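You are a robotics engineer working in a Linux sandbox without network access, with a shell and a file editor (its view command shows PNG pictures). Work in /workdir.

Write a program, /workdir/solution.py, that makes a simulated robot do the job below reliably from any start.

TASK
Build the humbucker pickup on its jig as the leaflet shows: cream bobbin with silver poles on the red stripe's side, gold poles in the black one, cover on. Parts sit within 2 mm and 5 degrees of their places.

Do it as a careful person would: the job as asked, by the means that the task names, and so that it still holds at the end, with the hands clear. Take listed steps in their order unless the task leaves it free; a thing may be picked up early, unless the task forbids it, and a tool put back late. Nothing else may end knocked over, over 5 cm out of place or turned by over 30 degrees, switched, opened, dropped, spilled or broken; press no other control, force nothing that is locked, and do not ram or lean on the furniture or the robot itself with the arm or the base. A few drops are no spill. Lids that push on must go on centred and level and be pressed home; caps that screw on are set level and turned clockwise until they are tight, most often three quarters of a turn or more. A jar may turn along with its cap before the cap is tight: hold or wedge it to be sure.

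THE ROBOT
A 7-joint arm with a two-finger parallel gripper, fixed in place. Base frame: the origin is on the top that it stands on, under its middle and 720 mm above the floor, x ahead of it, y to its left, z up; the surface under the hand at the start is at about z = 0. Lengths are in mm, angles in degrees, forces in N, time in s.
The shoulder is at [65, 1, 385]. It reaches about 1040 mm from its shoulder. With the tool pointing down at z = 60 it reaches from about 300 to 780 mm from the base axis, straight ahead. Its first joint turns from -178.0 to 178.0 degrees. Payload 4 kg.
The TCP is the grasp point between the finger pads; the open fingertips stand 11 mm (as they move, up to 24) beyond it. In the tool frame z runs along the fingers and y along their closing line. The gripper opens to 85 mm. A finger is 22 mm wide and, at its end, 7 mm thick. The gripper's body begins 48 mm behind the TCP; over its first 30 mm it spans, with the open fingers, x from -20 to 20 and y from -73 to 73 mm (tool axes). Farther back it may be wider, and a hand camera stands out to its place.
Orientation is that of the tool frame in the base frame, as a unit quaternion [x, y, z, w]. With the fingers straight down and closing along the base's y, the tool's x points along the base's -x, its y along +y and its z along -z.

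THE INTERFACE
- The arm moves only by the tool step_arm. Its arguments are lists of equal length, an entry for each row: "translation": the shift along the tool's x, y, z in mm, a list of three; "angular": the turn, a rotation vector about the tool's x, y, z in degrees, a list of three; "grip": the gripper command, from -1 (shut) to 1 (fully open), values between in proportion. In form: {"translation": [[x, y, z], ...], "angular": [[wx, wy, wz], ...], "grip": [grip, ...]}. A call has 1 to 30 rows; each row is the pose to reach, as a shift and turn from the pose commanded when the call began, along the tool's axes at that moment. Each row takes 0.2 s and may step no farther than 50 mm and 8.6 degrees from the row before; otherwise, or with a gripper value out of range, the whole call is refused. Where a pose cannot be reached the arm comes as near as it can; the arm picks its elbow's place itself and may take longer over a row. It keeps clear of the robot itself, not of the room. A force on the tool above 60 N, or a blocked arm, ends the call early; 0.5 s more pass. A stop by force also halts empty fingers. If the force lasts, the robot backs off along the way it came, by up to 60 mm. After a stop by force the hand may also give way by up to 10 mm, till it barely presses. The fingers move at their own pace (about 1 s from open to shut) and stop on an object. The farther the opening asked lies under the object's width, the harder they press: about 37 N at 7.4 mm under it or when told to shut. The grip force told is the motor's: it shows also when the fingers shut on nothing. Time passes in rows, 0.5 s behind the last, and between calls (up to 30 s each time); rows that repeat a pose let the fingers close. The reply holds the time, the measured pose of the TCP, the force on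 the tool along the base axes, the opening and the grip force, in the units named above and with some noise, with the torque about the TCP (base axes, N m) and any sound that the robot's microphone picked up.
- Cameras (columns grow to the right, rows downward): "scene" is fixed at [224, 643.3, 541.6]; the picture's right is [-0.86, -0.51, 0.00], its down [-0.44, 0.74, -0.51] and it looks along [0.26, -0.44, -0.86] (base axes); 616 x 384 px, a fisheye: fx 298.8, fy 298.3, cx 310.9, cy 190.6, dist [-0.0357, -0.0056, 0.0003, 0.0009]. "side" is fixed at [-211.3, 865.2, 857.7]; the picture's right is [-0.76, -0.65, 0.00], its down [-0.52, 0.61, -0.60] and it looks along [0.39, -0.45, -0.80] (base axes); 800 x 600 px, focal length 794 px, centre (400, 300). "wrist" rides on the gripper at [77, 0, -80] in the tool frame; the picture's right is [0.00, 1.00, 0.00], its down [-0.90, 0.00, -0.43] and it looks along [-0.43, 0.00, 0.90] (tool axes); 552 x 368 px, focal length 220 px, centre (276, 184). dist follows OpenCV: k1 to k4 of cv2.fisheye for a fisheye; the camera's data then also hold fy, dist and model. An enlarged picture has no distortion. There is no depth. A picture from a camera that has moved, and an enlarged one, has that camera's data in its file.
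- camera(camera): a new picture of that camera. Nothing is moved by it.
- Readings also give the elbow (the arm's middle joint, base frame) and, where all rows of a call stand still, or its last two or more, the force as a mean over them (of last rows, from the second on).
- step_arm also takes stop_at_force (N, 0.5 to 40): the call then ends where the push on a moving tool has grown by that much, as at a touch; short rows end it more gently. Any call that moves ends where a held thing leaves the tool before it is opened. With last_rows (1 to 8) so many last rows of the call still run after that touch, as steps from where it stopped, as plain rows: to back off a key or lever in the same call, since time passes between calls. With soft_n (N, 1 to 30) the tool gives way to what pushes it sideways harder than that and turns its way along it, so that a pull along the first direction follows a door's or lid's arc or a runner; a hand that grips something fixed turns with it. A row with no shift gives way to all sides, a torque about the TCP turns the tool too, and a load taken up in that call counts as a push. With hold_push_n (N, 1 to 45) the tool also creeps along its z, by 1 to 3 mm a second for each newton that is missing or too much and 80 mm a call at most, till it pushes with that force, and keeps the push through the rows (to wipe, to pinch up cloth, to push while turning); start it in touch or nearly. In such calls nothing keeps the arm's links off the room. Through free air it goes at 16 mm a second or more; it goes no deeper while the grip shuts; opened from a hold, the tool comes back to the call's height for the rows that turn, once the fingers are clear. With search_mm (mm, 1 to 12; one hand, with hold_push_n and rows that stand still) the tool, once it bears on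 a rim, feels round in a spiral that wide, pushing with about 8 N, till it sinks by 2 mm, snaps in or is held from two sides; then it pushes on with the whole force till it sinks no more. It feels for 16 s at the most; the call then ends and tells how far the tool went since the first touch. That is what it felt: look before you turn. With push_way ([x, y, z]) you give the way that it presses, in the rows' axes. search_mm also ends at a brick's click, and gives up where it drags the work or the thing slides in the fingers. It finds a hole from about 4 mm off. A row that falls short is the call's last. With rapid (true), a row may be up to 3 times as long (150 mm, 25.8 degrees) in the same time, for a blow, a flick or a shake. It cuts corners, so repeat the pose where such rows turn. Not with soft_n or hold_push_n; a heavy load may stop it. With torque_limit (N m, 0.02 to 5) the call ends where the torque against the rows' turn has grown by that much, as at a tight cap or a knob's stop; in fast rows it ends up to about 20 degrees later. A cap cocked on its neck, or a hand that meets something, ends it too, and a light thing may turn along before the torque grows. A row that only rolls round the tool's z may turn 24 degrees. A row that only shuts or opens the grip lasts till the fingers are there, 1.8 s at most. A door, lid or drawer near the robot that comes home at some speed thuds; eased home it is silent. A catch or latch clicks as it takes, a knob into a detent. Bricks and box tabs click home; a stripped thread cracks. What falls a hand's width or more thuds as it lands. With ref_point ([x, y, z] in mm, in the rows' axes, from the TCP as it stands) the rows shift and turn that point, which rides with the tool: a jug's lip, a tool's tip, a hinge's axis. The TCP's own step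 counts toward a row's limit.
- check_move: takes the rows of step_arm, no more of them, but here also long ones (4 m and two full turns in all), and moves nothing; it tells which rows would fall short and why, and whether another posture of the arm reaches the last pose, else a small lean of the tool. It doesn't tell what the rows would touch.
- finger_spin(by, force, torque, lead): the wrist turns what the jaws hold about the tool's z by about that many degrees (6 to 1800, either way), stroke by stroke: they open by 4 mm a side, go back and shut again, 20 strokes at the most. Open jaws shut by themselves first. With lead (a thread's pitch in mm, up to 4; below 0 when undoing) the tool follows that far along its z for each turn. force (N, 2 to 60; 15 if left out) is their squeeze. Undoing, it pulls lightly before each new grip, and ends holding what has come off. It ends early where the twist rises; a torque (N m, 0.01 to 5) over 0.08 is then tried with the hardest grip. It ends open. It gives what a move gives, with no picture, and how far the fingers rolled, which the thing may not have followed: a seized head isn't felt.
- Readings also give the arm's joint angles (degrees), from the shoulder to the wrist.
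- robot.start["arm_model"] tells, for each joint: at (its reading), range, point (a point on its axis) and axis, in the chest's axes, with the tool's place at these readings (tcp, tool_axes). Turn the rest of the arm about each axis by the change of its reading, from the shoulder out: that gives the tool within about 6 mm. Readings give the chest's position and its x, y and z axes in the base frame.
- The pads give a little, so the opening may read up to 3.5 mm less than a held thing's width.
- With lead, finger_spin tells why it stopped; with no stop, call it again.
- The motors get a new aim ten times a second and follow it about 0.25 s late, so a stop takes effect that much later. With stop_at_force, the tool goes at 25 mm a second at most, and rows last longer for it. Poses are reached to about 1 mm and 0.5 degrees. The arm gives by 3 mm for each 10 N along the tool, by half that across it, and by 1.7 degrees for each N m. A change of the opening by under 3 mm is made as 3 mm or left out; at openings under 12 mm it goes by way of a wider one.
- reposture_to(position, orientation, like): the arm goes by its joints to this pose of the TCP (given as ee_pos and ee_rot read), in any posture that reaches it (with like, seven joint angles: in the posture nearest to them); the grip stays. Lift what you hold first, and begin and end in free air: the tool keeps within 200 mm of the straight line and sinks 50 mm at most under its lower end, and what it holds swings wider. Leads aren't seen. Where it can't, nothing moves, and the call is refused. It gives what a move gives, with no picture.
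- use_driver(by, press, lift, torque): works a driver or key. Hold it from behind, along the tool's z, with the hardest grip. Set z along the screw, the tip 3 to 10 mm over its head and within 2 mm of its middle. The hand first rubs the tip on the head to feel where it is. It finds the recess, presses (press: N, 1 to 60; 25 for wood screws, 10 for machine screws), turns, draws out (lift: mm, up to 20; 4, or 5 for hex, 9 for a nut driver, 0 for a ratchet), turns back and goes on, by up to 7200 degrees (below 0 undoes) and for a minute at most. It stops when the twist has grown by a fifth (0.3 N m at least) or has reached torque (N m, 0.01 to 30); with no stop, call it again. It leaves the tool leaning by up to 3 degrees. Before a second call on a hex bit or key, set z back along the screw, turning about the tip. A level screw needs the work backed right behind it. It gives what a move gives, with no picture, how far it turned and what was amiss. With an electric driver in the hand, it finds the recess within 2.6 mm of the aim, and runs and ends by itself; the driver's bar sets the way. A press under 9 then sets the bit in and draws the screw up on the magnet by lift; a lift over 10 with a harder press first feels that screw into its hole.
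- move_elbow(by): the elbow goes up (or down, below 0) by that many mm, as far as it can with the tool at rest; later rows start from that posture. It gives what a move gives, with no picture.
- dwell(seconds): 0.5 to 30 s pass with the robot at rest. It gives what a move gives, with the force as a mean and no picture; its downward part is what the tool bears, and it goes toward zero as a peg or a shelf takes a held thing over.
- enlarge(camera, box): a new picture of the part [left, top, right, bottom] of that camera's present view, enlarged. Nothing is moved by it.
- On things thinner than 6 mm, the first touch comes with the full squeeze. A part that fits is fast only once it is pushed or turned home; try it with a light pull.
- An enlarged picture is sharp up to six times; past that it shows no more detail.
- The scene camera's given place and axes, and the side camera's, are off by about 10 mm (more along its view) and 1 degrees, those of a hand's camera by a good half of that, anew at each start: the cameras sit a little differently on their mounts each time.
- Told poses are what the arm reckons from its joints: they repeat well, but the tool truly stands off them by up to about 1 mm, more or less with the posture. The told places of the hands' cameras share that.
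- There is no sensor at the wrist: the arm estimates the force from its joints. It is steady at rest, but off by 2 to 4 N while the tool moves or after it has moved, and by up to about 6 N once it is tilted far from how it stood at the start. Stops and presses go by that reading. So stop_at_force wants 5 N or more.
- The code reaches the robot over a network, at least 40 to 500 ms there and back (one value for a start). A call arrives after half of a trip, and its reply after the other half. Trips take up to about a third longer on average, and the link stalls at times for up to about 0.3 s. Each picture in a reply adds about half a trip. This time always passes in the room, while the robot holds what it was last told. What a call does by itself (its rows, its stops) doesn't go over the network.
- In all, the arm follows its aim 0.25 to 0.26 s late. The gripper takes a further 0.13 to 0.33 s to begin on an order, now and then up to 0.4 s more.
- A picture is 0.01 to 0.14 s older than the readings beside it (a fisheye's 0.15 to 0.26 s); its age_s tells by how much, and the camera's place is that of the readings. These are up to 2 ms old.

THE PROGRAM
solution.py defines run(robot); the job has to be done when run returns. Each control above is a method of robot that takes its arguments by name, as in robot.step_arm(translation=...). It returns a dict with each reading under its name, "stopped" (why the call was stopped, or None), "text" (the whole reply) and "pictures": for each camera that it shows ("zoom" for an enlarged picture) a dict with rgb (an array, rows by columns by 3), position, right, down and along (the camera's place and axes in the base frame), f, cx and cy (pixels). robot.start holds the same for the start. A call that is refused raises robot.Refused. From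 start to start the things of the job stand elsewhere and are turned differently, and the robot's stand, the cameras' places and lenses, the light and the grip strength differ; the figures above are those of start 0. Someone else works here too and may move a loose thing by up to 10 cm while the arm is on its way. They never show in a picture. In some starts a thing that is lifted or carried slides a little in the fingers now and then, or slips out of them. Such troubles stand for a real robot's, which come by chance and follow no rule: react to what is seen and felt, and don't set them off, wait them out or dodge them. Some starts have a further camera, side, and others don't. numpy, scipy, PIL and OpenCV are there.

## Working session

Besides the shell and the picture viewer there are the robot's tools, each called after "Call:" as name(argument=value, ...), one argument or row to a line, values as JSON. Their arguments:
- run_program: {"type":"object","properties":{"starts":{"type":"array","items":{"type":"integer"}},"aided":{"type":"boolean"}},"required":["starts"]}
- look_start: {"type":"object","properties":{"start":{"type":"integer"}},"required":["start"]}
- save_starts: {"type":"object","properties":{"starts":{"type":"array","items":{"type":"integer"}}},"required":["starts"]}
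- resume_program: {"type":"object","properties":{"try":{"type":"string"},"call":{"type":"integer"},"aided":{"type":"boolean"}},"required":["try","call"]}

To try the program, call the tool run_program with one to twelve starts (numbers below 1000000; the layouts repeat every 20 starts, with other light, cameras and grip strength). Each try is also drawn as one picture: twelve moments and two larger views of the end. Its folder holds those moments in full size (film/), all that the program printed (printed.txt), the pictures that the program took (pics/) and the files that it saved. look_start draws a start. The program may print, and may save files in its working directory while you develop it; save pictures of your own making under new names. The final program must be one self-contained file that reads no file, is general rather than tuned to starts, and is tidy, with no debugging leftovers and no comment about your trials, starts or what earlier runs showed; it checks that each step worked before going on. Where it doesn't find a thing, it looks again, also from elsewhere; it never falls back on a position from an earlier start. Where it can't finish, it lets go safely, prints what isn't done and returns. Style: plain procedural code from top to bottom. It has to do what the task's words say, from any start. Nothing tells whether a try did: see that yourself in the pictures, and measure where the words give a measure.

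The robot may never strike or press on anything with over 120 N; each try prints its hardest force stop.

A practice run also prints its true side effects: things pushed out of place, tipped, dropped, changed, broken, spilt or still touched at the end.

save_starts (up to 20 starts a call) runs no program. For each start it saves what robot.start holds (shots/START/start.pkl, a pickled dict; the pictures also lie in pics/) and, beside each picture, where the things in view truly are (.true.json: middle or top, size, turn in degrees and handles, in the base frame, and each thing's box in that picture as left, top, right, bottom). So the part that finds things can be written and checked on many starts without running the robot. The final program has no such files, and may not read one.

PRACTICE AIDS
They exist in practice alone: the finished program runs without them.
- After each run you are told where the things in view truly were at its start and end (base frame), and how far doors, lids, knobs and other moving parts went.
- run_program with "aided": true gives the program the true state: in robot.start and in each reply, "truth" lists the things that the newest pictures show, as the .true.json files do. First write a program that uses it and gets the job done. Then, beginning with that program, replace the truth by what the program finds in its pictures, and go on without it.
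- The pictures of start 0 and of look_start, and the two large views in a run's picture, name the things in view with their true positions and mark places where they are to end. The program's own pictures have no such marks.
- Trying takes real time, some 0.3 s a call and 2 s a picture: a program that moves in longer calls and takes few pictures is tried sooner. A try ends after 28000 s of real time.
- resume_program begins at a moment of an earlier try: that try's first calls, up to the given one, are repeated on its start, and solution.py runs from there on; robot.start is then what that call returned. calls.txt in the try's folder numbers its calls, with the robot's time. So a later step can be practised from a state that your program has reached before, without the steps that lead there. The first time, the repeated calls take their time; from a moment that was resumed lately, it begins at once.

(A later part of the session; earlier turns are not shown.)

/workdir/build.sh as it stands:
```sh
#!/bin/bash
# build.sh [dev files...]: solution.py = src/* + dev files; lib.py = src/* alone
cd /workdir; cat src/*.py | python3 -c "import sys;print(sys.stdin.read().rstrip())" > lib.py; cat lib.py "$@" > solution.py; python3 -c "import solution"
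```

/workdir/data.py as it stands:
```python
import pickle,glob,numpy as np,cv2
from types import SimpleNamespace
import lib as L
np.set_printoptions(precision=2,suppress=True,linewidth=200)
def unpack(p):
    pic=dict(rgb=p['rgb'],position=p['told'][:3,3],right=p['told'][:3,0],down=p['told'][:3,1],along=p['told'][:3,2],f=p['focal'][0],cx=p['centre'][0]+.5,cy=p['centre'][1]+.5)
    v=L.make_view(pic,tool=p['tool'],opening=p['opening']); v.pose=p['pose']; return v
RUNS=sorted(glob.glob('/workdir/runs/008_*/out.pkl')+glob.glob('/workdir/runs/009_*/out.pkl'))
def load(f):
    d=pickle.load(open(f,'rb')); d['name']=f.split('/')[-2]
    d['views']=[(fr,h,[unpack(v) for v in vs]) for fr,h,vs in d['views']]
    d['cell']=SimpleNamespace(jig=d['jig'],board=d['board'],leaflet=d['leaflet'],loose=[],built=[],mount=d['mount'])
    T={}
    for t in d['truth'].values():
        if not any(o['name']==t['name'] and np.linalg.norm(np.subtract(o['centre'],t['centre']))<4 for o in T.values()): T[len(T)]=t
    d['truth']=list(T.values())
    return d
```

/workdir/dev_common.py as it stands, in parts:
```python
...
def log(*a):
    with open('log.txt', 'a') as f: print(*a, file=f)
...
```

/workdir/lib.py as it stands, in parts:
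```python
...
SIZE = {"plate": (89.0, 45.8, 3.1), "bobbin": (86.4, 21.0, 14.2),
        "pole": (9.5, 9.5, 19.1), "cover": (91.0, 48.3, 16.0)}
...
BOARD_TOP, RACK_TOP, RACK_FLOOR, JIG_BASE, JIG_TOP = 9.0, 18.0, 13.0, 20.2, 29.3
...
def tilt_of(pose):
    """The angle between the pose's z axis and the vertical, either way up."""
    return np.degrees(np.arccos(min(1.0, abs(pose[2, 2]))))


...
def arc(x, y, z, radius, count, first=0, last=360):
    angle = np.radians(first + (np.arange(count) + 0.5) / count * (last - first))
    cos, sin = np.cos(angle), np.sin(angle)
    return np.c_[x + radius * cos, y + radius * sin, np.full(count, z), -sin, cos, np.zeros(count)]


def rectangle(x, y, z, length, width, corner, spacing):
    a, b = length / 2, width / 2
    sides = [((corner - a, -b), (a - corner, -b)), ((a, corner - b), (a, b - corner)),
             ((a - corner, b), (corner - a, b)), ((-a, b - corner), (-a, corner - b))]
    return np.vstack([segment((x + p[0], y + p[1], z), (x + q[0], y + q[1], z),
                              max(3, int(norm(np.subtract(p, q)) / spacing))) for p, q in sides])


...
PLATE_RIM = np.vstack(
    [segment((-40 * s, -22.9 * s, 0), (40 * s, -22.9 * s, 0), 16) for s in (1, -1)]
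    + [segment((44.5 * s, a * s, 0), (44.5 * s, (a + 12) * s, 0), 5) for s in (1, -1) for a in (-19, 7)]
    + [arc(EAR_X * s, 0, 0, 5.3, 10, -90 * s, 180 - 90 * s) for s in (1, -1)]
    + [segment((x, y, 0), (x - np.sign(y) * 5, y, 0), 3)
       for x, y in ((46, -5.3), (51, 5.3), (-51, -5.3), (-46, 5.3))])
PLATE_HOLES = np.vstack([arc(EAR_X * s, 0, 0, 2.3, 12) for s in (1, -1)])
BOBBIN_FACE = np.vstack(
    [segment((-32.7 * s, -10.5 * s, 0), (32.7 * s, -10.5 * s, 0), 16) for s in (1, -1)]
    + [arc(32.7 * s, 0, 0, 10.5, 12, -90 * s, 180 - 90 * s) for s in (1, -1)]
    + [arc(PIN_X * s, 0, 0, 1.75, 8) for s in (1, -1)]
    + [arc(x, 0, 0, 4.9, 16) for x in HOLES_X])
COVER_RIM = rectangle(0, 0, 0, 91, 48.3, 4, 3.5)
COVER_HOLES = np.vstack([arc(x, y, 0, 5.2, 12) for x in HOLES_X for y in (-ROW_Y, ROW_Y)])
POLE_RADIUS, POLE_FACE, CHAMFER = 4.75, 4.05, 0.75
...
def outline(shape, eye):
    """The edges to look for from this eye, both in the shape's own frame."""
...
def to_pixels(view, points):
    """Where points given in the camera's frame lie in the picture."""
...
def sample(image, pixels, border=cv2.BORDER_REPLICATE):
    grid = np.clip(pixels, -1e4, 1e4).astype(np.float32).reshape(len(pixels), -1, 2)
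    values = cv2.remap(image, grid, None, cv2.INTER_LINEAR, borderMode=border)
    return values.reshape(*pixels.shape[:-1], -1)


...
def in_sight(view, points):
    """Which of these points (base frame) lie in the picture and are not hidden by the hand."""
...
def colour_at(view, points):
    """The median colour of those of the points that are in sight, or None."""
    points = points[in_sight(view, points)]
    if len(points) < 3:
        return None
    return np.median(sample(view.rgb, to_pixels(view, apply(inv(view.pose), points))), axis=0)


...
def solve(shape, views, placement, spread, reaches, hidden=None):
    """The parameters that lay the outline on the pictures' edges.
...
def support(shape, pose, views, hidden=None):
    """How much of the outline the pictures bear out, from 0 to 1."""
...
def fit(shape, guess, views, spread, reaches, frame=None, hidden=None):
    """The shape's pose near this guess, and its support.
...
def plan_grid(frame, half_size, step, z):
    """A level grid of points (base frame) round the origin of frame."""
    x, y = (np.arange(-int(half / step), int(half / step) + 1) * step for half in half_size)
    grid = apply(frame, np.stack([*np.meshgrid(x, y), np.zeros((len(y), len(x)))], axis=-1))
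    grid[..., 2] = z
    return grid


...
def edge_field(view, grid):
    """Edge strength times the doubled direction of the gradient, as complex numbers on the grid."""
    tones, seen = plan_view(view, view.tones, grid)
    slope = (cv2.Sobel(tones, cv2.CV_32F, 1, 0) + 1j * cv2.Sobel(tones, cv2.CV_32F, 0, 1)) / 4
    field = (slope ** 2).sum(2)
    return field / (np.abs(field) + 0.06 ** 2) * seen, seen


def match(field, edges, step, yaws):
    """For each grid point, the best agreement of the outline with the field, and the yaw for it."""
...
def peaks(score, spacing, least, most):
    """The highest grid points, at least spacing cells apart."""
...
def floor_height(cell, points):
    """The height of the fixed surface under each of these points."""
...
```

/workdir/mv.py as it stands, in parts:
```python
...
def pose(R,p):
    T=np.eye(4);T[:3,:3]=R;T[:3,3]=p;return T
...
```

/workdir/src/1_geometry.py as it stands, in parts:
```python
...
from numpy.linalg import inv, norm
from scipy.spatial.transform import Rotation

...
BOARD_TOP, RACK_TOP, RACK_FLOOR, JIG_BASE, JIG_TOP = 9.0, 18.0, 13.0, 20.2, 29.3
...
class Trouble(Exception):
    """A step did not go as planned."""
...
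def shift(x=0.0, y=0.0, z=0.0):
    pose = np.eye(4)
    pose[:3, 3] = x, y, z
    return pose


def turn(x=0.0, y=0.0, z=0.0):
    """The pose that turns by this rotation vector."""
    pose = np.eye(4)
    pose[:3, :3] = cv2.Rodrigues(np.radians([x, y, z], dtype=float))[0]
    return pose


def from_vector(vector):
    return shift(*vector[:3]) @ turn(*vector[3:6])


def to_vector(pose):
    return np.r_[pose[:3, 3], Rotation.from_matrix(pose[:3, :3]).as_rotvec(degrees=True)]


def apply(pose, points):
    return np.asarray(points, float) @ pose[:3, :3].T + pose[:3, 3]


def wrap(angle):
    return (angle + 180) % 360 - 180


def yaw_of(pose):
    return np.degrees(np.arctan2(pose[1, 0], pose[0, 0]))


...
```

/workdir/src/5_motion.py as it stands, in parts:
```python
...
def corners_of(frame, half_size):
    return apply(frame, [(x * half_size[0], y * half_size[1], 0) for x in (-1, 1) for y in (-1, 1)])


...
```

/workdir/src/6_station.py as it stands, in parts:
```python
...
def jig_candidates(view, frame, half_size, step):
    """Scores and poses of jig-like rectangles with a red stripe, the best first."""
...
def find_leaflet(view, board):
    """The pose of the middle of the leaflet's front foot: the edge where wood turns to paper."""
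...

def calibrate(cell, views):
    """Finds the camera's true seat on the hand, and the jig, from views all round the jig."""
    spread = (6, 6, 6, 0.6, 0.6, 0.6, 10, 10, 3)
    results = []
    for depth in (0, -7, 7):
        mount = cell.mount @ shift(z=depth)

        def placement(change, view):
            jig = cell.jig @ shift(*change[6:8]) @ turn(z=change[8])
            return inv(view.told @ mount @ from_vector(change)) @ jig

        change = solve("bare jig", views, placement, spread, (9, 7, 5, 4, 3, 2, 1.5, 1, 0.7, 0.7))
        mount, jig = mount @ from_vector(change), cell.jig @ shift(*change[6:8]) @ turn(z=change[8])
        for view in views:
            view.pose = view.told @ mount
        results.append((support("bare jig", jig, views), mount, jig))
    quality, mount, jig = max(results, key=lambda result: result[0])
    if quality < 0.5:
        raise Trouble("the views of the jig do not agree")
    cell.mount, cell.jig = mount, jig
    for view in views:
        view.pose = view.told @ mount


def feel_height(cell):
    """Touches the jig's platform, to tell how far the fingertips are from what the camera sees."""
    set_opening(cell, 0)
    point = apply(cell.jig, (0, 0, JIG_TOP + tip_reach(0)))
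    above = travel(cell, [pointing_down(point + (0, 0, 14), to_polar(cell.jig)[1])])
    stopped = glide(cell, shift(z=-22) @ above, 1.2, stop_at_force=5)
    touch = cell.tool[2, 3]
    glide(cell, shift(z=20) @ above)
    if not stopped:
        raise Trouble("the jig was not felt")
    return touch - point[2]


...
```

View /workdir/pics/cal.png

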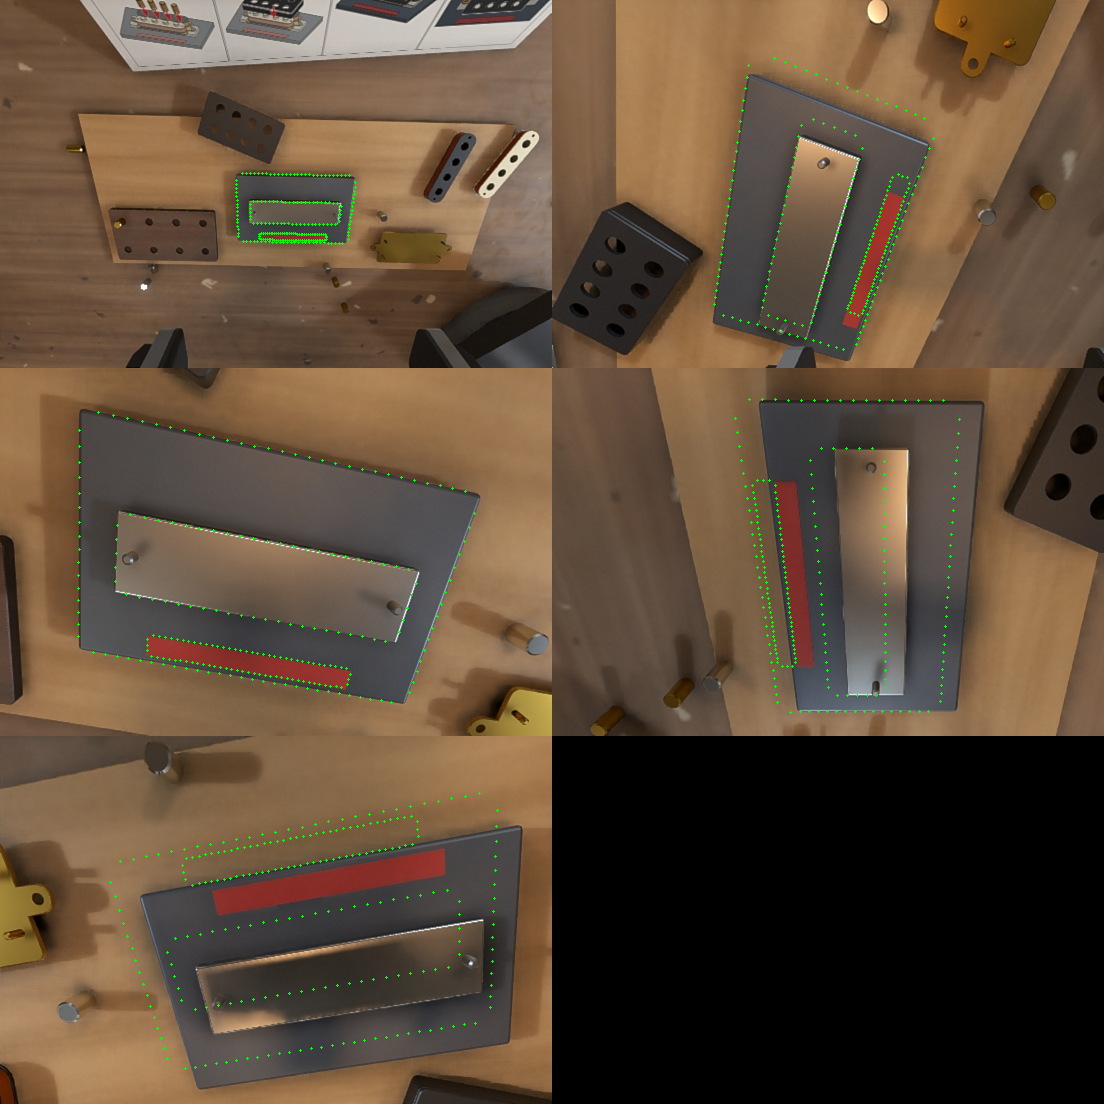

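```bash
cd /workdir && python3 - <<'E'
p='src/6_station.py'; s=open(p).read()
a=s.index('def calibrate'); b=s.index('def feel_height')
s=s[:a]+'''def jig_in_view(view, guess):
    """The jig's pose in the frame of a camera whose own place is known only roughly."""
    results = []
    for _, jig in jig_candidates(view, guess, (115, 90), 1.2)[:2]:
        ray = apply(jig, (0, 0, JIG_BASE)) - view.pose[:3, 3]
        results += [fit("bare jig", shift(*ray / norm(ray) * depth) @ jig, [view], (6, 6, 10, 1.5, 1.5, 3),
                        (7, 5, 3, 2, 1.5, 1)) for depth in (0, -10, 10)]
    jig, quality = max(results, key=lambda result: result[1], default=(guess, 0))
    if quality < 0.7:
        raise Trouble("the jig is not clear in a picture")
    return inv(view.pose) @ jig


def calibrate(cell, views):
    """Finds the camera's true seat on the hand, and the jig, from views all round the jig."""
    spread = np.array((6, 6, 6, 0.6, 0.6, 0.6, 10, 10, 3))
    corners = corners_of(shift(z=JIG_BASE), (75, 45))
    targets = [to_pixels(view, apply(jig_in_view(view, cell.jig), corners)) for view in views]

    def placement(change, view):
        jig = cell.jig @ shift(*change[6:8]) @ turn(z=change[8])
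        return inv(view.told @ cell.mount @ from_vector(change)) @ jig

    def misses(change):
        seen = [to_pixels(view, apply(placement(change, view), corners)) for view in views]
        return np.r_[np.ravel(np.subtract(seen, targets)), change / spread]

    def adopt(change):
        cell.mount, cell.jig = cell.mount @ from_vector(change), cell.jig @ shift(*change[6:8]) @ turn(z=change[8])
        for view in views:
            view.pose = view.told @ cell.mount

    adopt(least_squares(misses, np.zeros(9), loss="soft_l1").x)
    adopt(solve("bare jig", views, placement, spread, (2, 1.5, 1, 0.7, 0.7)))
    if min(support("bare jig", cell.jig, [view]) for view in views) < 0.7:
        raise Trouble("the views of the jig do not agree")


'''+s[b:]
open(p,'w').write(s)
p='src/1_geometry.py'; s=open(p).read()
s=s.replace('from scipy.spatial','from scipy.optimize import least_squares\nfrom scipy.spatial')
open(p,'w').write(s)
E
./build.sh; cat > t3.py <<'E'
from data import *
import time
for f in RUNS:
    d=load(f); T={t['name']:t for t in d['truth']}
    vs=[unpack(p) for p in d['calib'][-5:]]
    for v in vs: v.pose=v.told
    t0=time.time()
    cell=SimpleNamespace(mount=np.eye(4)); cell.jig=L.jig_candidates(vs[0],d['jig'],(150,120),1.5)[0][1]
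    try: L.calibrate(cell,vs[1:]+vs[:1])
    except L.Trouble as e: print(e)
    cell.board=L.fit("board", cell.jig @ L.shift(0,10), [vs[0]], (10, 10, 0, 0, 0, 3), (8, 5, 3, 2, 1.5))[0]
    def df(p,t): return (p[:2,3]-t['centre'][:2]).round(1), round(L.wrap(L.yaw_of(p)-t['yaw']),1)
    print(d['name'],'jig',*df(cell.jig,T['pickup jig']),'board',*df(cell.board,T['pickup parts board']),L.to_vector(cell.mount),np.array([L.support('bare jig',cell.jig,[v]) for v in vs]),round(time.time()-t0,1))
    raw=pickle.load(open(f,'rb'))
    raw.update(jig=cell.jig,board=cell.board,mount=cell.mount,leaflet=L.find_leaflet(vs[0],cell.board))
    for fr,h,ps in raw['views']:
        for p in ps: p['pose']=p['told']@cell.mount
    pickle.dump(raw,open(f,'wb'))
E
python3 t3.py
```

```text
008_start13 jig [-1.1 -1.3] -0.0 board [-1.5 -1.4] -0.1 [ 2.46 -3.68  5.86  0.16 -0.07 -0.01] [0.98 0.99 0.98 0.99 0.95] 1.1
008_start19 jig [-0.  -0.3] -0.3 board [-0.6 -0.4] -0.3 [-5.48 -2.83  6.84 -0.03 -0.82  0.12] [0.98 0.98 0.99 0.99 0.99] 1.1
008_start5 jig [ 0.1 -0.8] 0.4 board [ 0.5 -0.6] 0.4 [ 2.59 -1.65 -5.68  0.62  0.18  0.03] [0.97 0.98 0.98 0.98 0.98] 1.1
009_start21 jig [1.  0.5] 0.6 board [2.4 2.2] 0.5 [-4.84  2.33 -4.48 -0.39  0.14 -0.08] [0.97 0.98 0.98 0.98 0.98] 1.1
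009_start22 jig [-0.4 -0.9] -0.2 board [-1.  -0.9] -0.3 [ 0.08  5.79 -8.97  0.17  0.45  0.17] [0.98 0.98 0.98 0.98 0.99] 1.1
009_start23 jig [-0.5  0.8] 1.2 board [-0.7  2.9] 1.2 [ 1.29  2.38 -3.75 -0.57  0.21 -0.83] [0.98 0.99 0.94 0.98 0.89] 1.1
009_start24 jig [0.7 0.2] -0.3 board [0.9 0.8] -0.3 [-4.34  2.14 -4.85  0.99  0.23 -0.12] [0.98 0.98 0.98 0.98 0.98] 1.1
009_start26 jig [0.4 0.1] 0.2 board [0.5 0. ] 0.2 [  2.46   2.51 -13.53   0.15  -0.06  -0.38] [0.98 0.98 0.98 0.98 0.99] 1.1
009_start27 jig [ 0.4 -0.7] 0.5 board [0.4 0.3] 0.6 [ 2.75 -4.41  9.9  -0.52 -0.03 -0.42] [0.98 0.98 0.98 0.98 0.98] 1.1
009_start28 jig [0.3 0.4] 0.1 board [0.9 1.5] 0.2 [ 1.82 -2.11  1.5   0.07 -0.1   0.15] [0.97 0.98 0.96 0.98 0.98] 1.1
009_start29 jig [-0.1 -0.8] 0.6 board [ 0.2 -3.5] 0.4 [ 1.51  4.09 12.91 -0.34  0.23  0.19] [0.98 0.98 0.98 0.98 0.99] 1.1
009_start32 jig [-1.2 -0.5] -0.1 board [-1.2 -0.3] -0.1 [-1.1  -3.64 -6.05  0.33 -0.19  0.08] [0.97 0.98 0.97 0.98 0.98] 1.1
009_start35 jig [0.6 0.3] 0.3 board [-0.8  1.1] 0.2 [-10.54  -6.24   2.21  -0.19   0.39  -0.32] [0.98 0.97 0.98 0.98 0.98] 1.1
009_start37 jig [0.2 0.2] 0.1 board [3.1 0.2] 0.0 [-1.35  5.93 -1.12 -0.42  0.35  0.46] [0.97 0.98 0.98 0.98 0.97] 1.2
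009_start38 jig [-0.5 -0.8] -0.1 board [-0.3 -0.8] -0.2 [ 3.98  2.77  5.01 -0.68 -0.17  0.61] [0.98 0.98 0.97 0.98 0.98] 1.1
```

```bash
cd /workdir && cat > src/7_parts.py <<'E'
# ---------------------------------------------------------------- finding loose parts

LYING = turn(y=90) @ shift(z=SIZE["pole"][2] / 2)
POLE_END = np.vstack([arc(0, 0, 0, POLE_FACE, 32), arc(0, 0, 0, POLE_RADIUS, 32)])
POLE_SIDE = rectangle(0, 0, 0, SIZE["pole"][2], 2 * POLE_RADIUS, 1, 1)
FACES = {"plate": np.vstack([PLATE_RIM, PLATE_HOLES]), "bobbin": BOBBIN_FACE,
         "cover": np.vstack([COVER_RIM, COVER_HOLES])}


def middle_of(shape, pose):
    return apply(pose, (0, 0, -SIZE[shape][2] / 2))


def softened(field, sigma):
    return cv2.GaussianBlur(field.real, (0, 0), sigma) + 1j * cv2.GaussianBlur(field.imag, (0, 0), sigma)


def face_colour(views, pose, points):
    colours = [colour_at(view, apply(pose, points)) for view in views]
    colours = [colour for colour in colours if colour is not None]
    return np.mean(colours, axis=0) if colours else np.full(3, np.nan)


def bobbin_name(views, pose):
    """Tells cream from black by the face's brightness against the whole picture's."""
    face = face_colour(views, pose, [(x, y, 0) for x in (-19.2, 0, 19.2) for y in (-6, 0, 6)])
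    return "cream bobbin" if face[1] > np.mean([np.median(view.rgb[..., 1]) for view in views]) else "black bobbin"


def goldness(views, pose):
    """How much less blue the pole reflects than the things round it do."""
    skin = apply(pose, np.vstack([arc(0, 0, z, 3, 12)[:, :3] for z in (-1, -3, -6, -9, -12, -15)]))
    around = apply(shift(*middle_of("pole", pose)), arc(0, 0, 0, 17, 24)[:, :3])
    values = []
    for view in views:
        if in_sight(view, skin).mean() > 0.5:
            rgb = [sample(view.rgb, to_pixels(view, apply(inv(view.pose), points[in_sight(view, points)])))
                   for points in (skin, np.vstack([around, skin[:1]]))]
            yellow = [np.log((colours[:, 1] + 8) / (colours[:, 2] + 8)) for colours in rgb]
            values.append(np.percentile(yellow[0], 70) - np.median(yellow[1]))
    return float(np.mean(values)) if values else 0.0


def as_part(shape, pose, quality, views):
    if shape == "pole":
        name = "gold pole" if goldness(views, pose) > 0.3 else "silver pole"
    else:
        name = bobbin_name(views, pose) if shape == "bobbin" else {"plate": "baseplate", "cover": "cover"}[shape]
    return SimpleNamespace(name=name, shape=shape, pose=pose, quality=quality, tries=0)


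def settle(shape, guess, views):
    """The best fit of a flat part near this guess, at whatever height and lean it lies."""
    ray = guess[:3, 3] - views[0].pose[:3, 3]
    best = guess, 0.0
    for roll, rise in product((0, -22, 22), (0, -7, 7)):
        start = shift(*ray / ray[2] * rise) @ guess @ turn(x=roll)
        result = fit(shape, start, views, (5, 5, 6, 12, 8, 4), (4, 3, 2, 1.5, 1, 0.7))
        best = max(best, result, key=lambda option: option[1])
        if best[1] > 0.9:
            break
    return best


def find_flat_parts(views, frame, half_size, shapes):
    """The baseplate, bobbins and cover whose middles lie in the patch."""
    found = []
    for shape, pair in product(shapes, (views, views[::-1])):
        grid = plan_grid(frame, np.add(half_size, 40), 1.2, 17 if shape == "plate" else 21)
        score, yaws = match(softened(edge_field(pair[0], grid)[0], 0.8), FACES[shape], 1.2, range(0, 180, 3))
        for index in peaks(score, 10, 0.22, 3):
            guess = shift(*grid[index]) @ turn(z=yaw_of(frame) + yaws[index])
            if all(norm(part.pose[:2, 3] - guess[:2, 3]) > 12 or part.quality < 0.8 for part in found):
                pose, quality = settle(shape, guess, pair)
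                found.append(as_part(shape, pose, quality, views))
                found[-1].score = score[index]
    return found


def pole_guesses(cell, views, frame, half_size):
    """Poses of what may be poles, standing or lying on any of the surfaces in the patch."""
    step = 0.7
    for floor in (0, BOARD_TOP, RACK_FLOOR, RACK_TOP, JIG_BASE, JIG_TOP):
        fitting = floor_height(cell, plan_grid(frame, half_size, step, 0)) == floor
        fitting = cv2.dilate(fitting.astype(np.uint8), np.ones((7, 7)))
        if not fitting.any():
            continue
        for edges, height, yaws in ((POLE_END, SIZE["pole"][2], [0]), (POLE_SIDE, POLE_RADIUS, range(0, 180, 10))):
            grid = plan_grid(frame, half_size, step, floor + height)
            fields, seen = zip(*(edge_field(view, grid) for view in views))
            score, best_yaws = match(softened(sum(fields) / np.maximum(sum(seen), 1), 0.7), edges, step, yaws)
            for index in peaks(score * fitting, 6 / step, 0.15, 8):
                guess = shift(*grid[index]) @ turn(z=yaw_of(frame) + best_yaws[index])
                yield (guess if edges is POLE_END else guess @ LYING), score[index]
E
./build.sh; cat > t4.py <<'E'
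from data import *
import time,sys
for f in RUNS:
    d=load(f); t0=time.time(); found=[]
    for fr,h,vs in d['views']: found+=L.find_flat_parts(vs,fr,h,('plate','bobbin','cover'))
    out=[]; fp=[]
    T=[t for t in d['truth'] if any(k in t['name'] for k in('baseplate','bobbin','cover'))]
    used=set()
    for t in T:
        c=[p for p in found if p.shape in t['name'] and np.linalg.norm(L.middle_of(p.shape,p.pose)[:2]-t['centre'][:2])<7]
        used|={id(p) for p in c}
        if not c: out.append('MISS '+t['name']); continue
        p=max(c,key=lambda p:p.quality); e=L.middle_of(p.shape,p.pose)-t['centre']
        if p.shape=='plate': e[2]+=5
        out.append(f"{p.name[:5]}{'' if p.name.split()[0] in t['name'] else '!!'} q{p.quality:.2f} s{p.score:.2f} {e.round(0)} t{L.tilt_of(p.pose):.0f}/{t['tilt']}")
    fp=sorted([(round(p.quality,2),p.shape) for p in found if id(p) not in used])[::-1]
    print(d['name'][4:],' | '.join(out),'FP',len(fp),fp[:3],round(time.time()-t0))
E
python3 t4.py
```

```text
start13 basep q0.99 s0.37 [-3. -2. -2.] t1/0 | cream q1.00 s0.77 [-0. -1.  1.] t0/0 | black q0.98 s0.72 [-1. -1.  1.] t3/0 | cover q0.97 s0.76 [-0. -1.  1.] t1/0 FP 77 [(0.72, 'cover'), (0.72, 'cover'), (0.69, 'bobbin')] 13
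start19 basep q0.78 s0.74 [ 0. -0.  2.] t2/0 | cream q0.99 s0.81 [-1. -1. -0.] t3/0 | black q0.97 s0.55 [-1. -1.  1.] t15/19 | cover q0.96 s0.74 [ 0. -0.  1.] t2/0 FP 66 [(0.7, 'cover'), (0.7, 'cover'), (0.69, 'cover')] 12
start5 basep q0.98 s0.76 [ 1. -0.  0.] t1/0 | cream q0.99 s0.81 [ 0. -1.  1.] t1/0 | black q0.97 s0.44 [ 1. -1.  0.] t27/31 | cover q0.94 s0.78 [-0. -1.  0.] t0/0 FP 69 [(0.69, 'cover'), (0.68, 'cover'), (0.67, 'cover')] 12
start21 basep q0.96 s0.79 [1. 0. 0.] t3/0 | cream q0.99 s0.56 [2. 2. 1.] t5/0 | black q0.96 s0.76 [2. 1. 1.] t0/0 | cover q0.94 s0.70 [-0.  1. -0.] t4/0 FP 80 [(0.98, 'bobbin'), (0.84, 'bobbin'), (0.78, 'cover')] 13
start22 basep q0.98 s0.77 [-1. -1. -1.] t1/0 | cream q0.95 s0.78 [-2. -2. -0.] t7/0 | black q0.92 s0.72 [-0.  1. -0.] t4/0 | cover q0.98 s0.79 [-0. -1.  0.] t1/0 FP 83 [(0.71, 'cover'), (0.71, 'cover'), (0.71, 'cover')] 13
start23 basep q0.71 s0.60 [-0.  3. -1.] t3/0 | cream q0.76 s0.78 [2. 1. 1.] t5/0 | black q0.64 s0.74 [-2. -0. -7.] t11/0 | cover q0.62 s0.80 [-1.  1.  1.] t0/0 FP 92 [(0.54, 'plate'), (0.54, 'bobbin'), (0.53, 'plate')] 15
start24 basep q0.98 s0.74 [0. 1. 0.] t2/0 | cream q0.98 s0.78 [ 2. -1.  2.] t1/0 | black q0.95 s0.69 [ 1. -0. -0.] t1/0 | cover q0.95 s0.79 [1. 1. 0.] t1/0 FP 78 [(0.77, 'bobbin'), (0.69, 'cover'), (0.69, 'cover')] 13
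start26 basep q0.99 s0.79 [ 1. -0. -0.] t0/0 | cream q0.99 s0.81 [ 0. -0.  1.] t2/0 | black q0.98 s0.73 [ 0. -0.  0.] t1/0 | cover q0.96 s0.65 [ 1. -1.  1.] t15/15 FP 73 [(0.69, 'cover'), (0.68, 'plate'), (0.68, 'cover')] 12
start27 basep q0.98 s0.80 [ 1.  0. -1.] t1/0 | cream q0.82 s0.80 [ 2. -0. -1.] t4/0 | black q0.87 s0.74 [ 0.  0. -0.] t7/0 | cover q0.98 s0.88 [ 1. -0.  1.] t3/0 FP 84 [(0.7, 'cover'), (0.7, 'cover'), (0.68, 'cover')] 14
start28 basep q0.97 s0.78 [ 1.  1. -1.] t0/0 | cream q0.99 s0.81 [ 0. -0.  1.] t5/0 | black q0.96 s0.59 [ 1.  0. -0.] t13/15 | cover q0.95 s0.85 [1. 0. 1.] t2/0 FP 73 [(0.67, 'cover'), (0.67, 'cover'), (0.65, 'cover')] 12
start29 basep q0.96 s0.77 [ 0. -0. -1.] t2/0 | cream q0.99 s0.74 [-0. -2.  1.] t3/0 | black q0.79 s0.61 [1. 0. 1.] t5/21 | cover q0.96 s0.71 [ 0. -1. -0.] t1/0 FP 81 [(0.64, 'cover'), (0.64, 'cover'), (0.64, 'cover')] 13
start32 basep q0.98 s0.77 [-1. -0.  1.] t2/0 | cream q0.99 s0.80 [-1.  0. -0.] t4/0 | black q0.98 s0.78 [-0. -0.  1.] t4/0 | cover q0.95 s0.80 [-2.  0. -0.] t0/0 FP 80 [(0.71, 'bobbin'), (0.7, 'cover'), (0.7, 'cover')] 13
start35 basep q0.98 s0.71 [ 0. -0. -0.] t0/0 | cream q0.99 s0.78 [0. 1. 0.] t3/0 | black q0.99 s0.78 [ 1.  1. -0.] t2/0 | cover q0.95 s0.71 [ 1.  0. -0.] t1/0 FP 74 [(0.7, 'cover'), (0.7, 'cover'), (0.68, 'cover')] 12
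start37 basep q0.96 s0.76 [-0.  1. -1.] t1/0 | cream q0.98 s0.78 [-0.  0.  1.] t1/0 | black q0.96 s0.79 [-0.  0. -1.] t2/0 | cover q0.96 s0.69 [-0.  0.  1.] t0/0 FP 78 [(0.73, 'bobbin'), (0.73, 'bobbin'), (0.7, 'cover')] 13
start38 basep q0.99 s0.79 [-0. -1. -1.] t0/0 | cream q0.99 s0.79 [-0. -1.  1.] t4/0 | black q0.96 s0.68 [-0. -1.  0.] t3/0 | cover q0.96 s0.54 [ 0. -1.  0.] t1/0 FP 81 [(0.72, 'cover'), (0.72, 'cover'), (0.67, 'cover')] 13
```

```bash
cd /workdir && cat >> data.py <<'E'
def overlay(v,items,scale=1):
    im=np.ascontiguousarray(cv2.resize(np.clip(v.rgb,0,255).astype(np.uint8),None,fx=scale,fy=scale,interpolation=cv2.INTER_CUBIC))
    for shape,pose,*col in items:
        e=L.outline(shape,L.apply(L.inv(pose),v.pose[:3,3]))
        for q in L.to_pixels(v,L.apply(L.inv(v.pose)@pose,e[:,:3])):
            x,y=np.round((q+.5)*scale-.5).astype(int)
            if 0<=x<im.shape[1] and 0<=y<im.shape[0]: im[y,x]=col[0] if col else (0,255,0)
    return im
def sheet(ims,cols,out):
    from PIL import Image
    ims=list(ims)+[ims[0]*0]*(-len(ims)%cols)
    Image.fromarray(np.vstack([np.hstack(ims[i:i+cols]) for i in range(0,len(ims),cols)])).save('/workdir/pics/'+out)
E
python3 - <<'E'
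from data import *
d=load('/workdir/runs/009_start23/out.pkl')
ims=[]
for p in d['calib'][1:5]:
    v=unpack(p); v.pose=v.told@d['mount']; ims.append(overlay(v,[('bare jig',d['jig'])]))
    pose,q=L.fit('bare jig',d['jig'],[v],(3,3,3,1,1,1),(2,1,.7,.5)); print(L.to_vector(L.inv(d['jig'])@pose),q)
fr,h,vs=d['views'][5]
ims+=[overlay(v,[('board',d['board'])]) for v in vs]
sheet(ims,2,'cal.png')
E
grep -B1 snap runs/009_start23/log.txt | head -20 | cut -c1-150
```

```text
[-0.18 -0.59 -0.31 -1.33  0.47 -0.03] 0.9858934879302979
[ 0.43 -0.04 -0.83 -0.11  0.24  0.28] 0.9609562754631042
[-0.03 -0.23  0.5  -0.25  0.29 -0.02] 0.9814192652702332
[-1.63  0.   -0.02 -0.18 -0.03 -0.1 ] 0.9865992665290833
   send n1 t11.4 [175.  421.7 320. ] yaw 2.0 tilt 0.0 err [-0.1 -0.2 -0.1] F[-0.2, 0.7, 0.1] w85.2 q[82, 22, 10, 96, -4, 63, -68]  
   snap [0.02 0.36 0.19 0.14 0.03 0.1 ] 298.6
--
   send n1 t15.4 [103.9 434.9 180.6] yaw -20.1 tilt 0.0 err [ 0.5 -0.1 -0.3] F[1.0, 1.1, -0.2] w85.2 q[93, 34, 12, 107, -11, 40, -94]  
   snap [-0.17  0.16 -0.03  0.1   0.   -0.01] 462.5
--
   send n1 t19.7 [108.4 431.7 125.2] yaw 39.9 tilt 0.1 err [ 0.5 -0.   0.3] F[0.4, 0.3, 0.5] w85.2 q[81, 41, -4, 108, 6, 31, -49]  
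   snap [-0.35 -0.19  0.3   0.1  -0.02  0.05] 345.8
--
   send n1 t25.2 [160.3 403.1 114.7] yaw 120.5 tilt 12.0 err [-0.4  0.1  0. ] F[-0.3, 1.1, 1.1] w85.2 q[68, 38, -9, 125, 44, 7, 1]  
   snap [-0.3  -0.3   0.41 -0.09  0.11 -0.03] 312.7
--
   send n1 t29.9 [179.1 423.3 125.2] yaw 179.9 tilt 0.0 err [ 0.   0.3 -0.1] F[0.7, 1.0, -0.6] w85.2 q[47, 50, -42, 106, 49, 44, 63]  
   snap [ 0.02 -0.16  0.32 -0.1  -0.02  0.06] 476.1
--
   send n1 t53.6 [ 58.5 304.1 184.9] yaw -179.0 tilt 0.1 err [ 0.4 -0.  -0.1] F[1.7, 0.1, -0.8] w85.2 q[80, 23, -12, 130, 10, 27, 80]  
   snap [ 0.2  -0.13  0.28 -0.05 -0.01 -0.03] 434.2
--
   send n1 t56.7 [ 49.4 211.9 188.9] yaw -178.8 tilt 12.0 err [0.5 0.2 0.1] F[0.8, 1.7, 0.1] w85.2 q[78, 22, -20, 135, 13, 37, 73]  
   snap [ 0.24 -0.11  0.27 -0.01  0.03  0.06] 415.3
```

View /workdir/pics/cal.png

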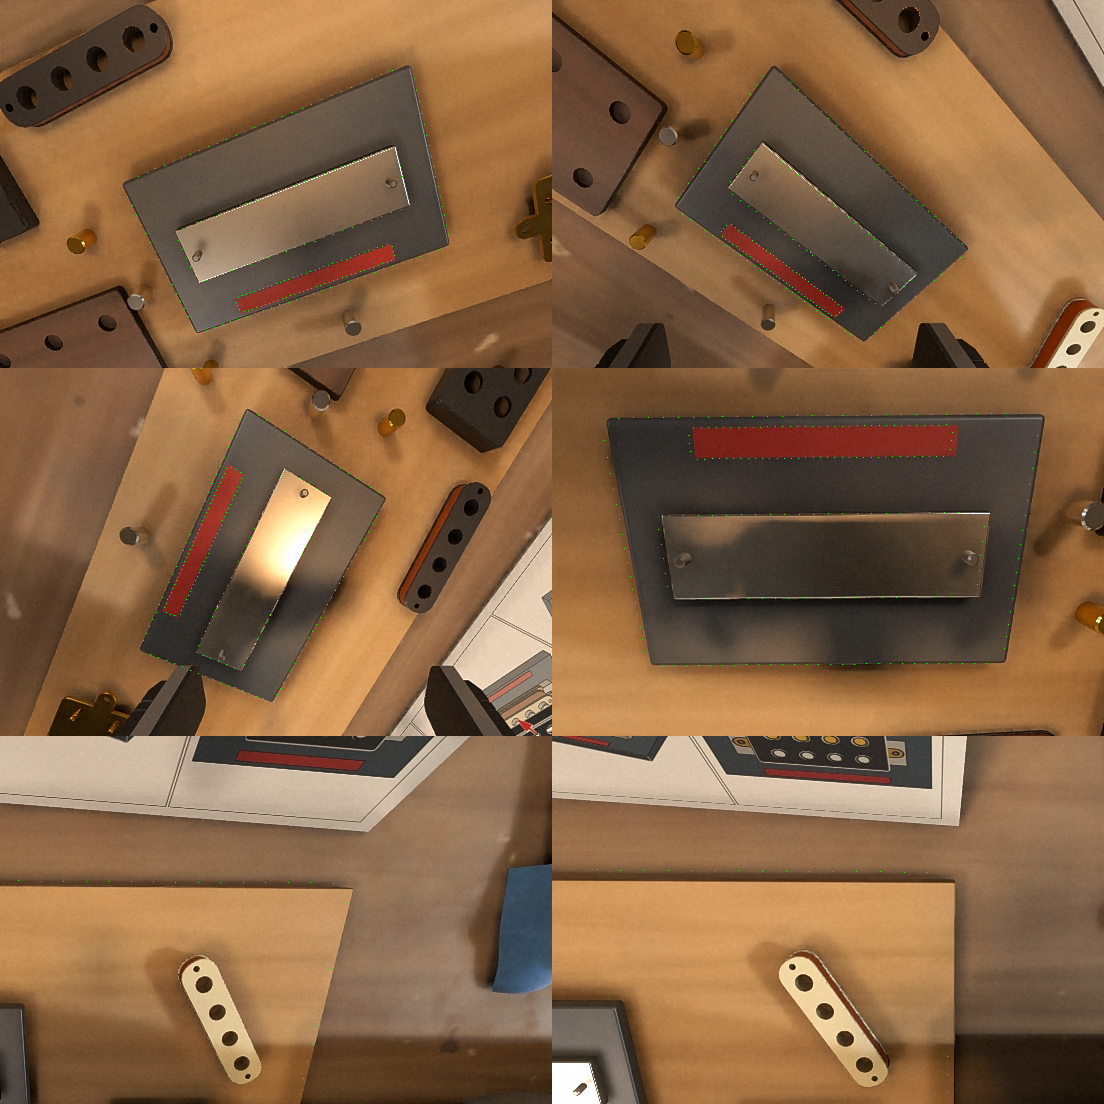

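```bash
cd /workdir && cat > t5.py <<'E'
from data import *
for f in RUNS:
    d=load(f); out=[]
    for p in d['calib'][-5:]:
        v=unpack(p); v.pose=v.told@d['mount']
        pose,q=L.fit('bare jig',d['jig'],[v],(3,3,0,0,0,1),(3,2,1,.7,.5)); out.append(L.to_vector(L.inv(d['jig'])@pose)[[0,1,5]].round(1))
    out2=[]
    for fr,h,vs in d['views']:
        e=[L.to_vector(L.inv(d['board'])@L.fit('board',d['board'],[v],(3,3,0,0,0,0),(4,3,2,1,.7,.5))[0])[:2] for v in vs]
        out2.append((e[0]-e[1]).round(1))
    print(d['name'][9:],*out,'|',*out2)
E
python3 t5.py
```

```text
13 [0. 0. 0.] [ 0.4 -0.   0. ] [-0.2  0.1 -0.1] [-0.1 -0.3 -0. ] [ 0.   0.3 -0.2] | [ 0. -1.] [-1.6  0.5] [0.1 0.1] [0.8 0.7] [ 1.5 -0.3] [ 0.3 -0.4]
19 [0.1 0.  0.2] [-1.1  0.  -0.1] [0. 0. 0.] [-0. -0.  0.] [-0. -0. -0.] | [ 0.1 -2.2] [-1.1  1.1] [-0.6  1.2] [-0.3 -0.9] [ 1.1 -1.1] [-0.5 -1.1]
5 [0.3 0.  0.3] [-0.1  0.   0.1] [ 0.1 -0.  -0.1] [ 0.  -0.1 -0. ] [-0.1  0.  -0. ] | [0.1 0.6] [-1.8 -1.4] [ 0.3 -0.6] [-0.4 -1. ] [-0.1  1. ] [0.1 0.8]
21 [ 0.2 -0.   0.1] [0.1 0.  0. ] [-0.5  0.1  0.1] [-0.1  0.  -0.1] [ 0. -0. -0.] | [-0.   1.2] [-1.4 -2.1] [-0.1 -2. ] [0.3 0.7] [1.3 2.2] [0.3 1.3]
22 [-0.  0. -0.] [-0.6  0.1 -0.1] [0.1 0.2 0.1] [ 0.2 -0.1 -0. ] [-0.1 -0.   0. ] | [ 1.1 -1.2] [-0.4  0.9] [-0.5  1.2] [-0.3 -1.1] [ 0.8 -1.1] [ 0.2 -1.3]
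23 [0.1 0.  0.1] [-0.1 -0.2 -0.1] [ 0.5  0.5 -0.2] [-0.  -0.2 -0.1] [-1.6  0.  -0.1] | [ 0.4 -2. ] [-0.4 -3.7] [-0.4  0.7] [-1.9  3.8] [1.9 3.9] [-1.9 -1.8]
24 [ 0.  -0.   0.1] [0.  0.1 0.1] [-0.1 -0.  -0. ] [-0.  0. -0.] [ 0. -0. -0.] | [0.9 0.1] [-2.3  2. ] [0.1 0.5] [ 0.3 -0.5] [ 1.7 -1.5] [ 0.2 -1.3]
26 [ 0. -0. -0.] [ 0.  -0.   0.1] [-0.  0. -0.] [-0.1 -0.  -0. ] [ 0.  0. -0.] | [0.2 0.4] [-1.4 -0.6] [-0.7 -0.8] [0.5 0.5] [1.9 0.6] [-0.2  0.4]
27 [0.5 0.  0.3] [-0.3  0.   0.1] [ 0.2 -0.1 -0.1] [-0.1 -0.1  0. ] [-0.1  0.  -0. ] | [-0.8  0.6] [-2.1 -1.4] [-0.5 -0.6] [0.7 1. ] [0.8 1.4] [-0.7 -0.7]
28 [ 0.1 -0.1 -0.4] [0.1 0.1 0. ] [ 0.1 -0.   0. ] [ 0.  -0.1  0.1] [-0.2  0.  -0. ] | [-0.5  0.5] [-1.3 -0.3] [-0.5 -0.9] [0.8 0.5] [-0.1  0.2] [-0.9  0.2]
29 [ 0.  -0.   0.2] [ 0.1 -0.   0.1] [-0.  0.  0.] [-0.  -0.2  0. ] [-0.  -0.  -0.1] | [0.3 1.1] [-0.1 -2. ] [ 0.2 -2.2] [-1.  1.] [0.7 1.8] [0.6 1.7]
32 [ 0.2 -0.   0.1] [-0.1  0.2  0.1] [ 0.2  0.  -0. ] [ 0.6 -0.   0. ] [-0.  0. -0.] | [1.1 0.1] [-1.4  0.5] [0.4 0.5] [-0.5 -0.6] [-0.3 -0.7] [ 0.5 -0.5]
35 [-0.2  0.   0.1] [-0.9  0.  -0.1] [-0.   0.1  0. ] [ 0.  -0.1  0. ] [-0.  0. -0.] | [0.5 0.2] [-0.8 -0.9] [-0.8 -1.1] [0.1 0.2] [1.1 0.6] [0.2 0.4]
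37 [-0.2 -0.   0.1] [0. 0. 0.] [-0.3 -0.   0.1] [ 0.   0.  -0.1] [ 0.  -0.  -0.1] | [-0.7  0.4] [1.7 0. ] [-0.8  0.3] [ 1.5 -0.6] [ 0.8 -0. ] [-0.8  0.3]
38 [0.1 0.  0.1] [-0.  -0.1  0.1] [-0.1  0.5  0. ] [ 0.  -0.1  0.1] [-0. -0. -0.] | [-0.  -0.1] [-1.2  0.3] [-0.1  0.3] [ 0.3 -0.6] [ 1.4 -0.5] [ 0.4 -0.5]
```

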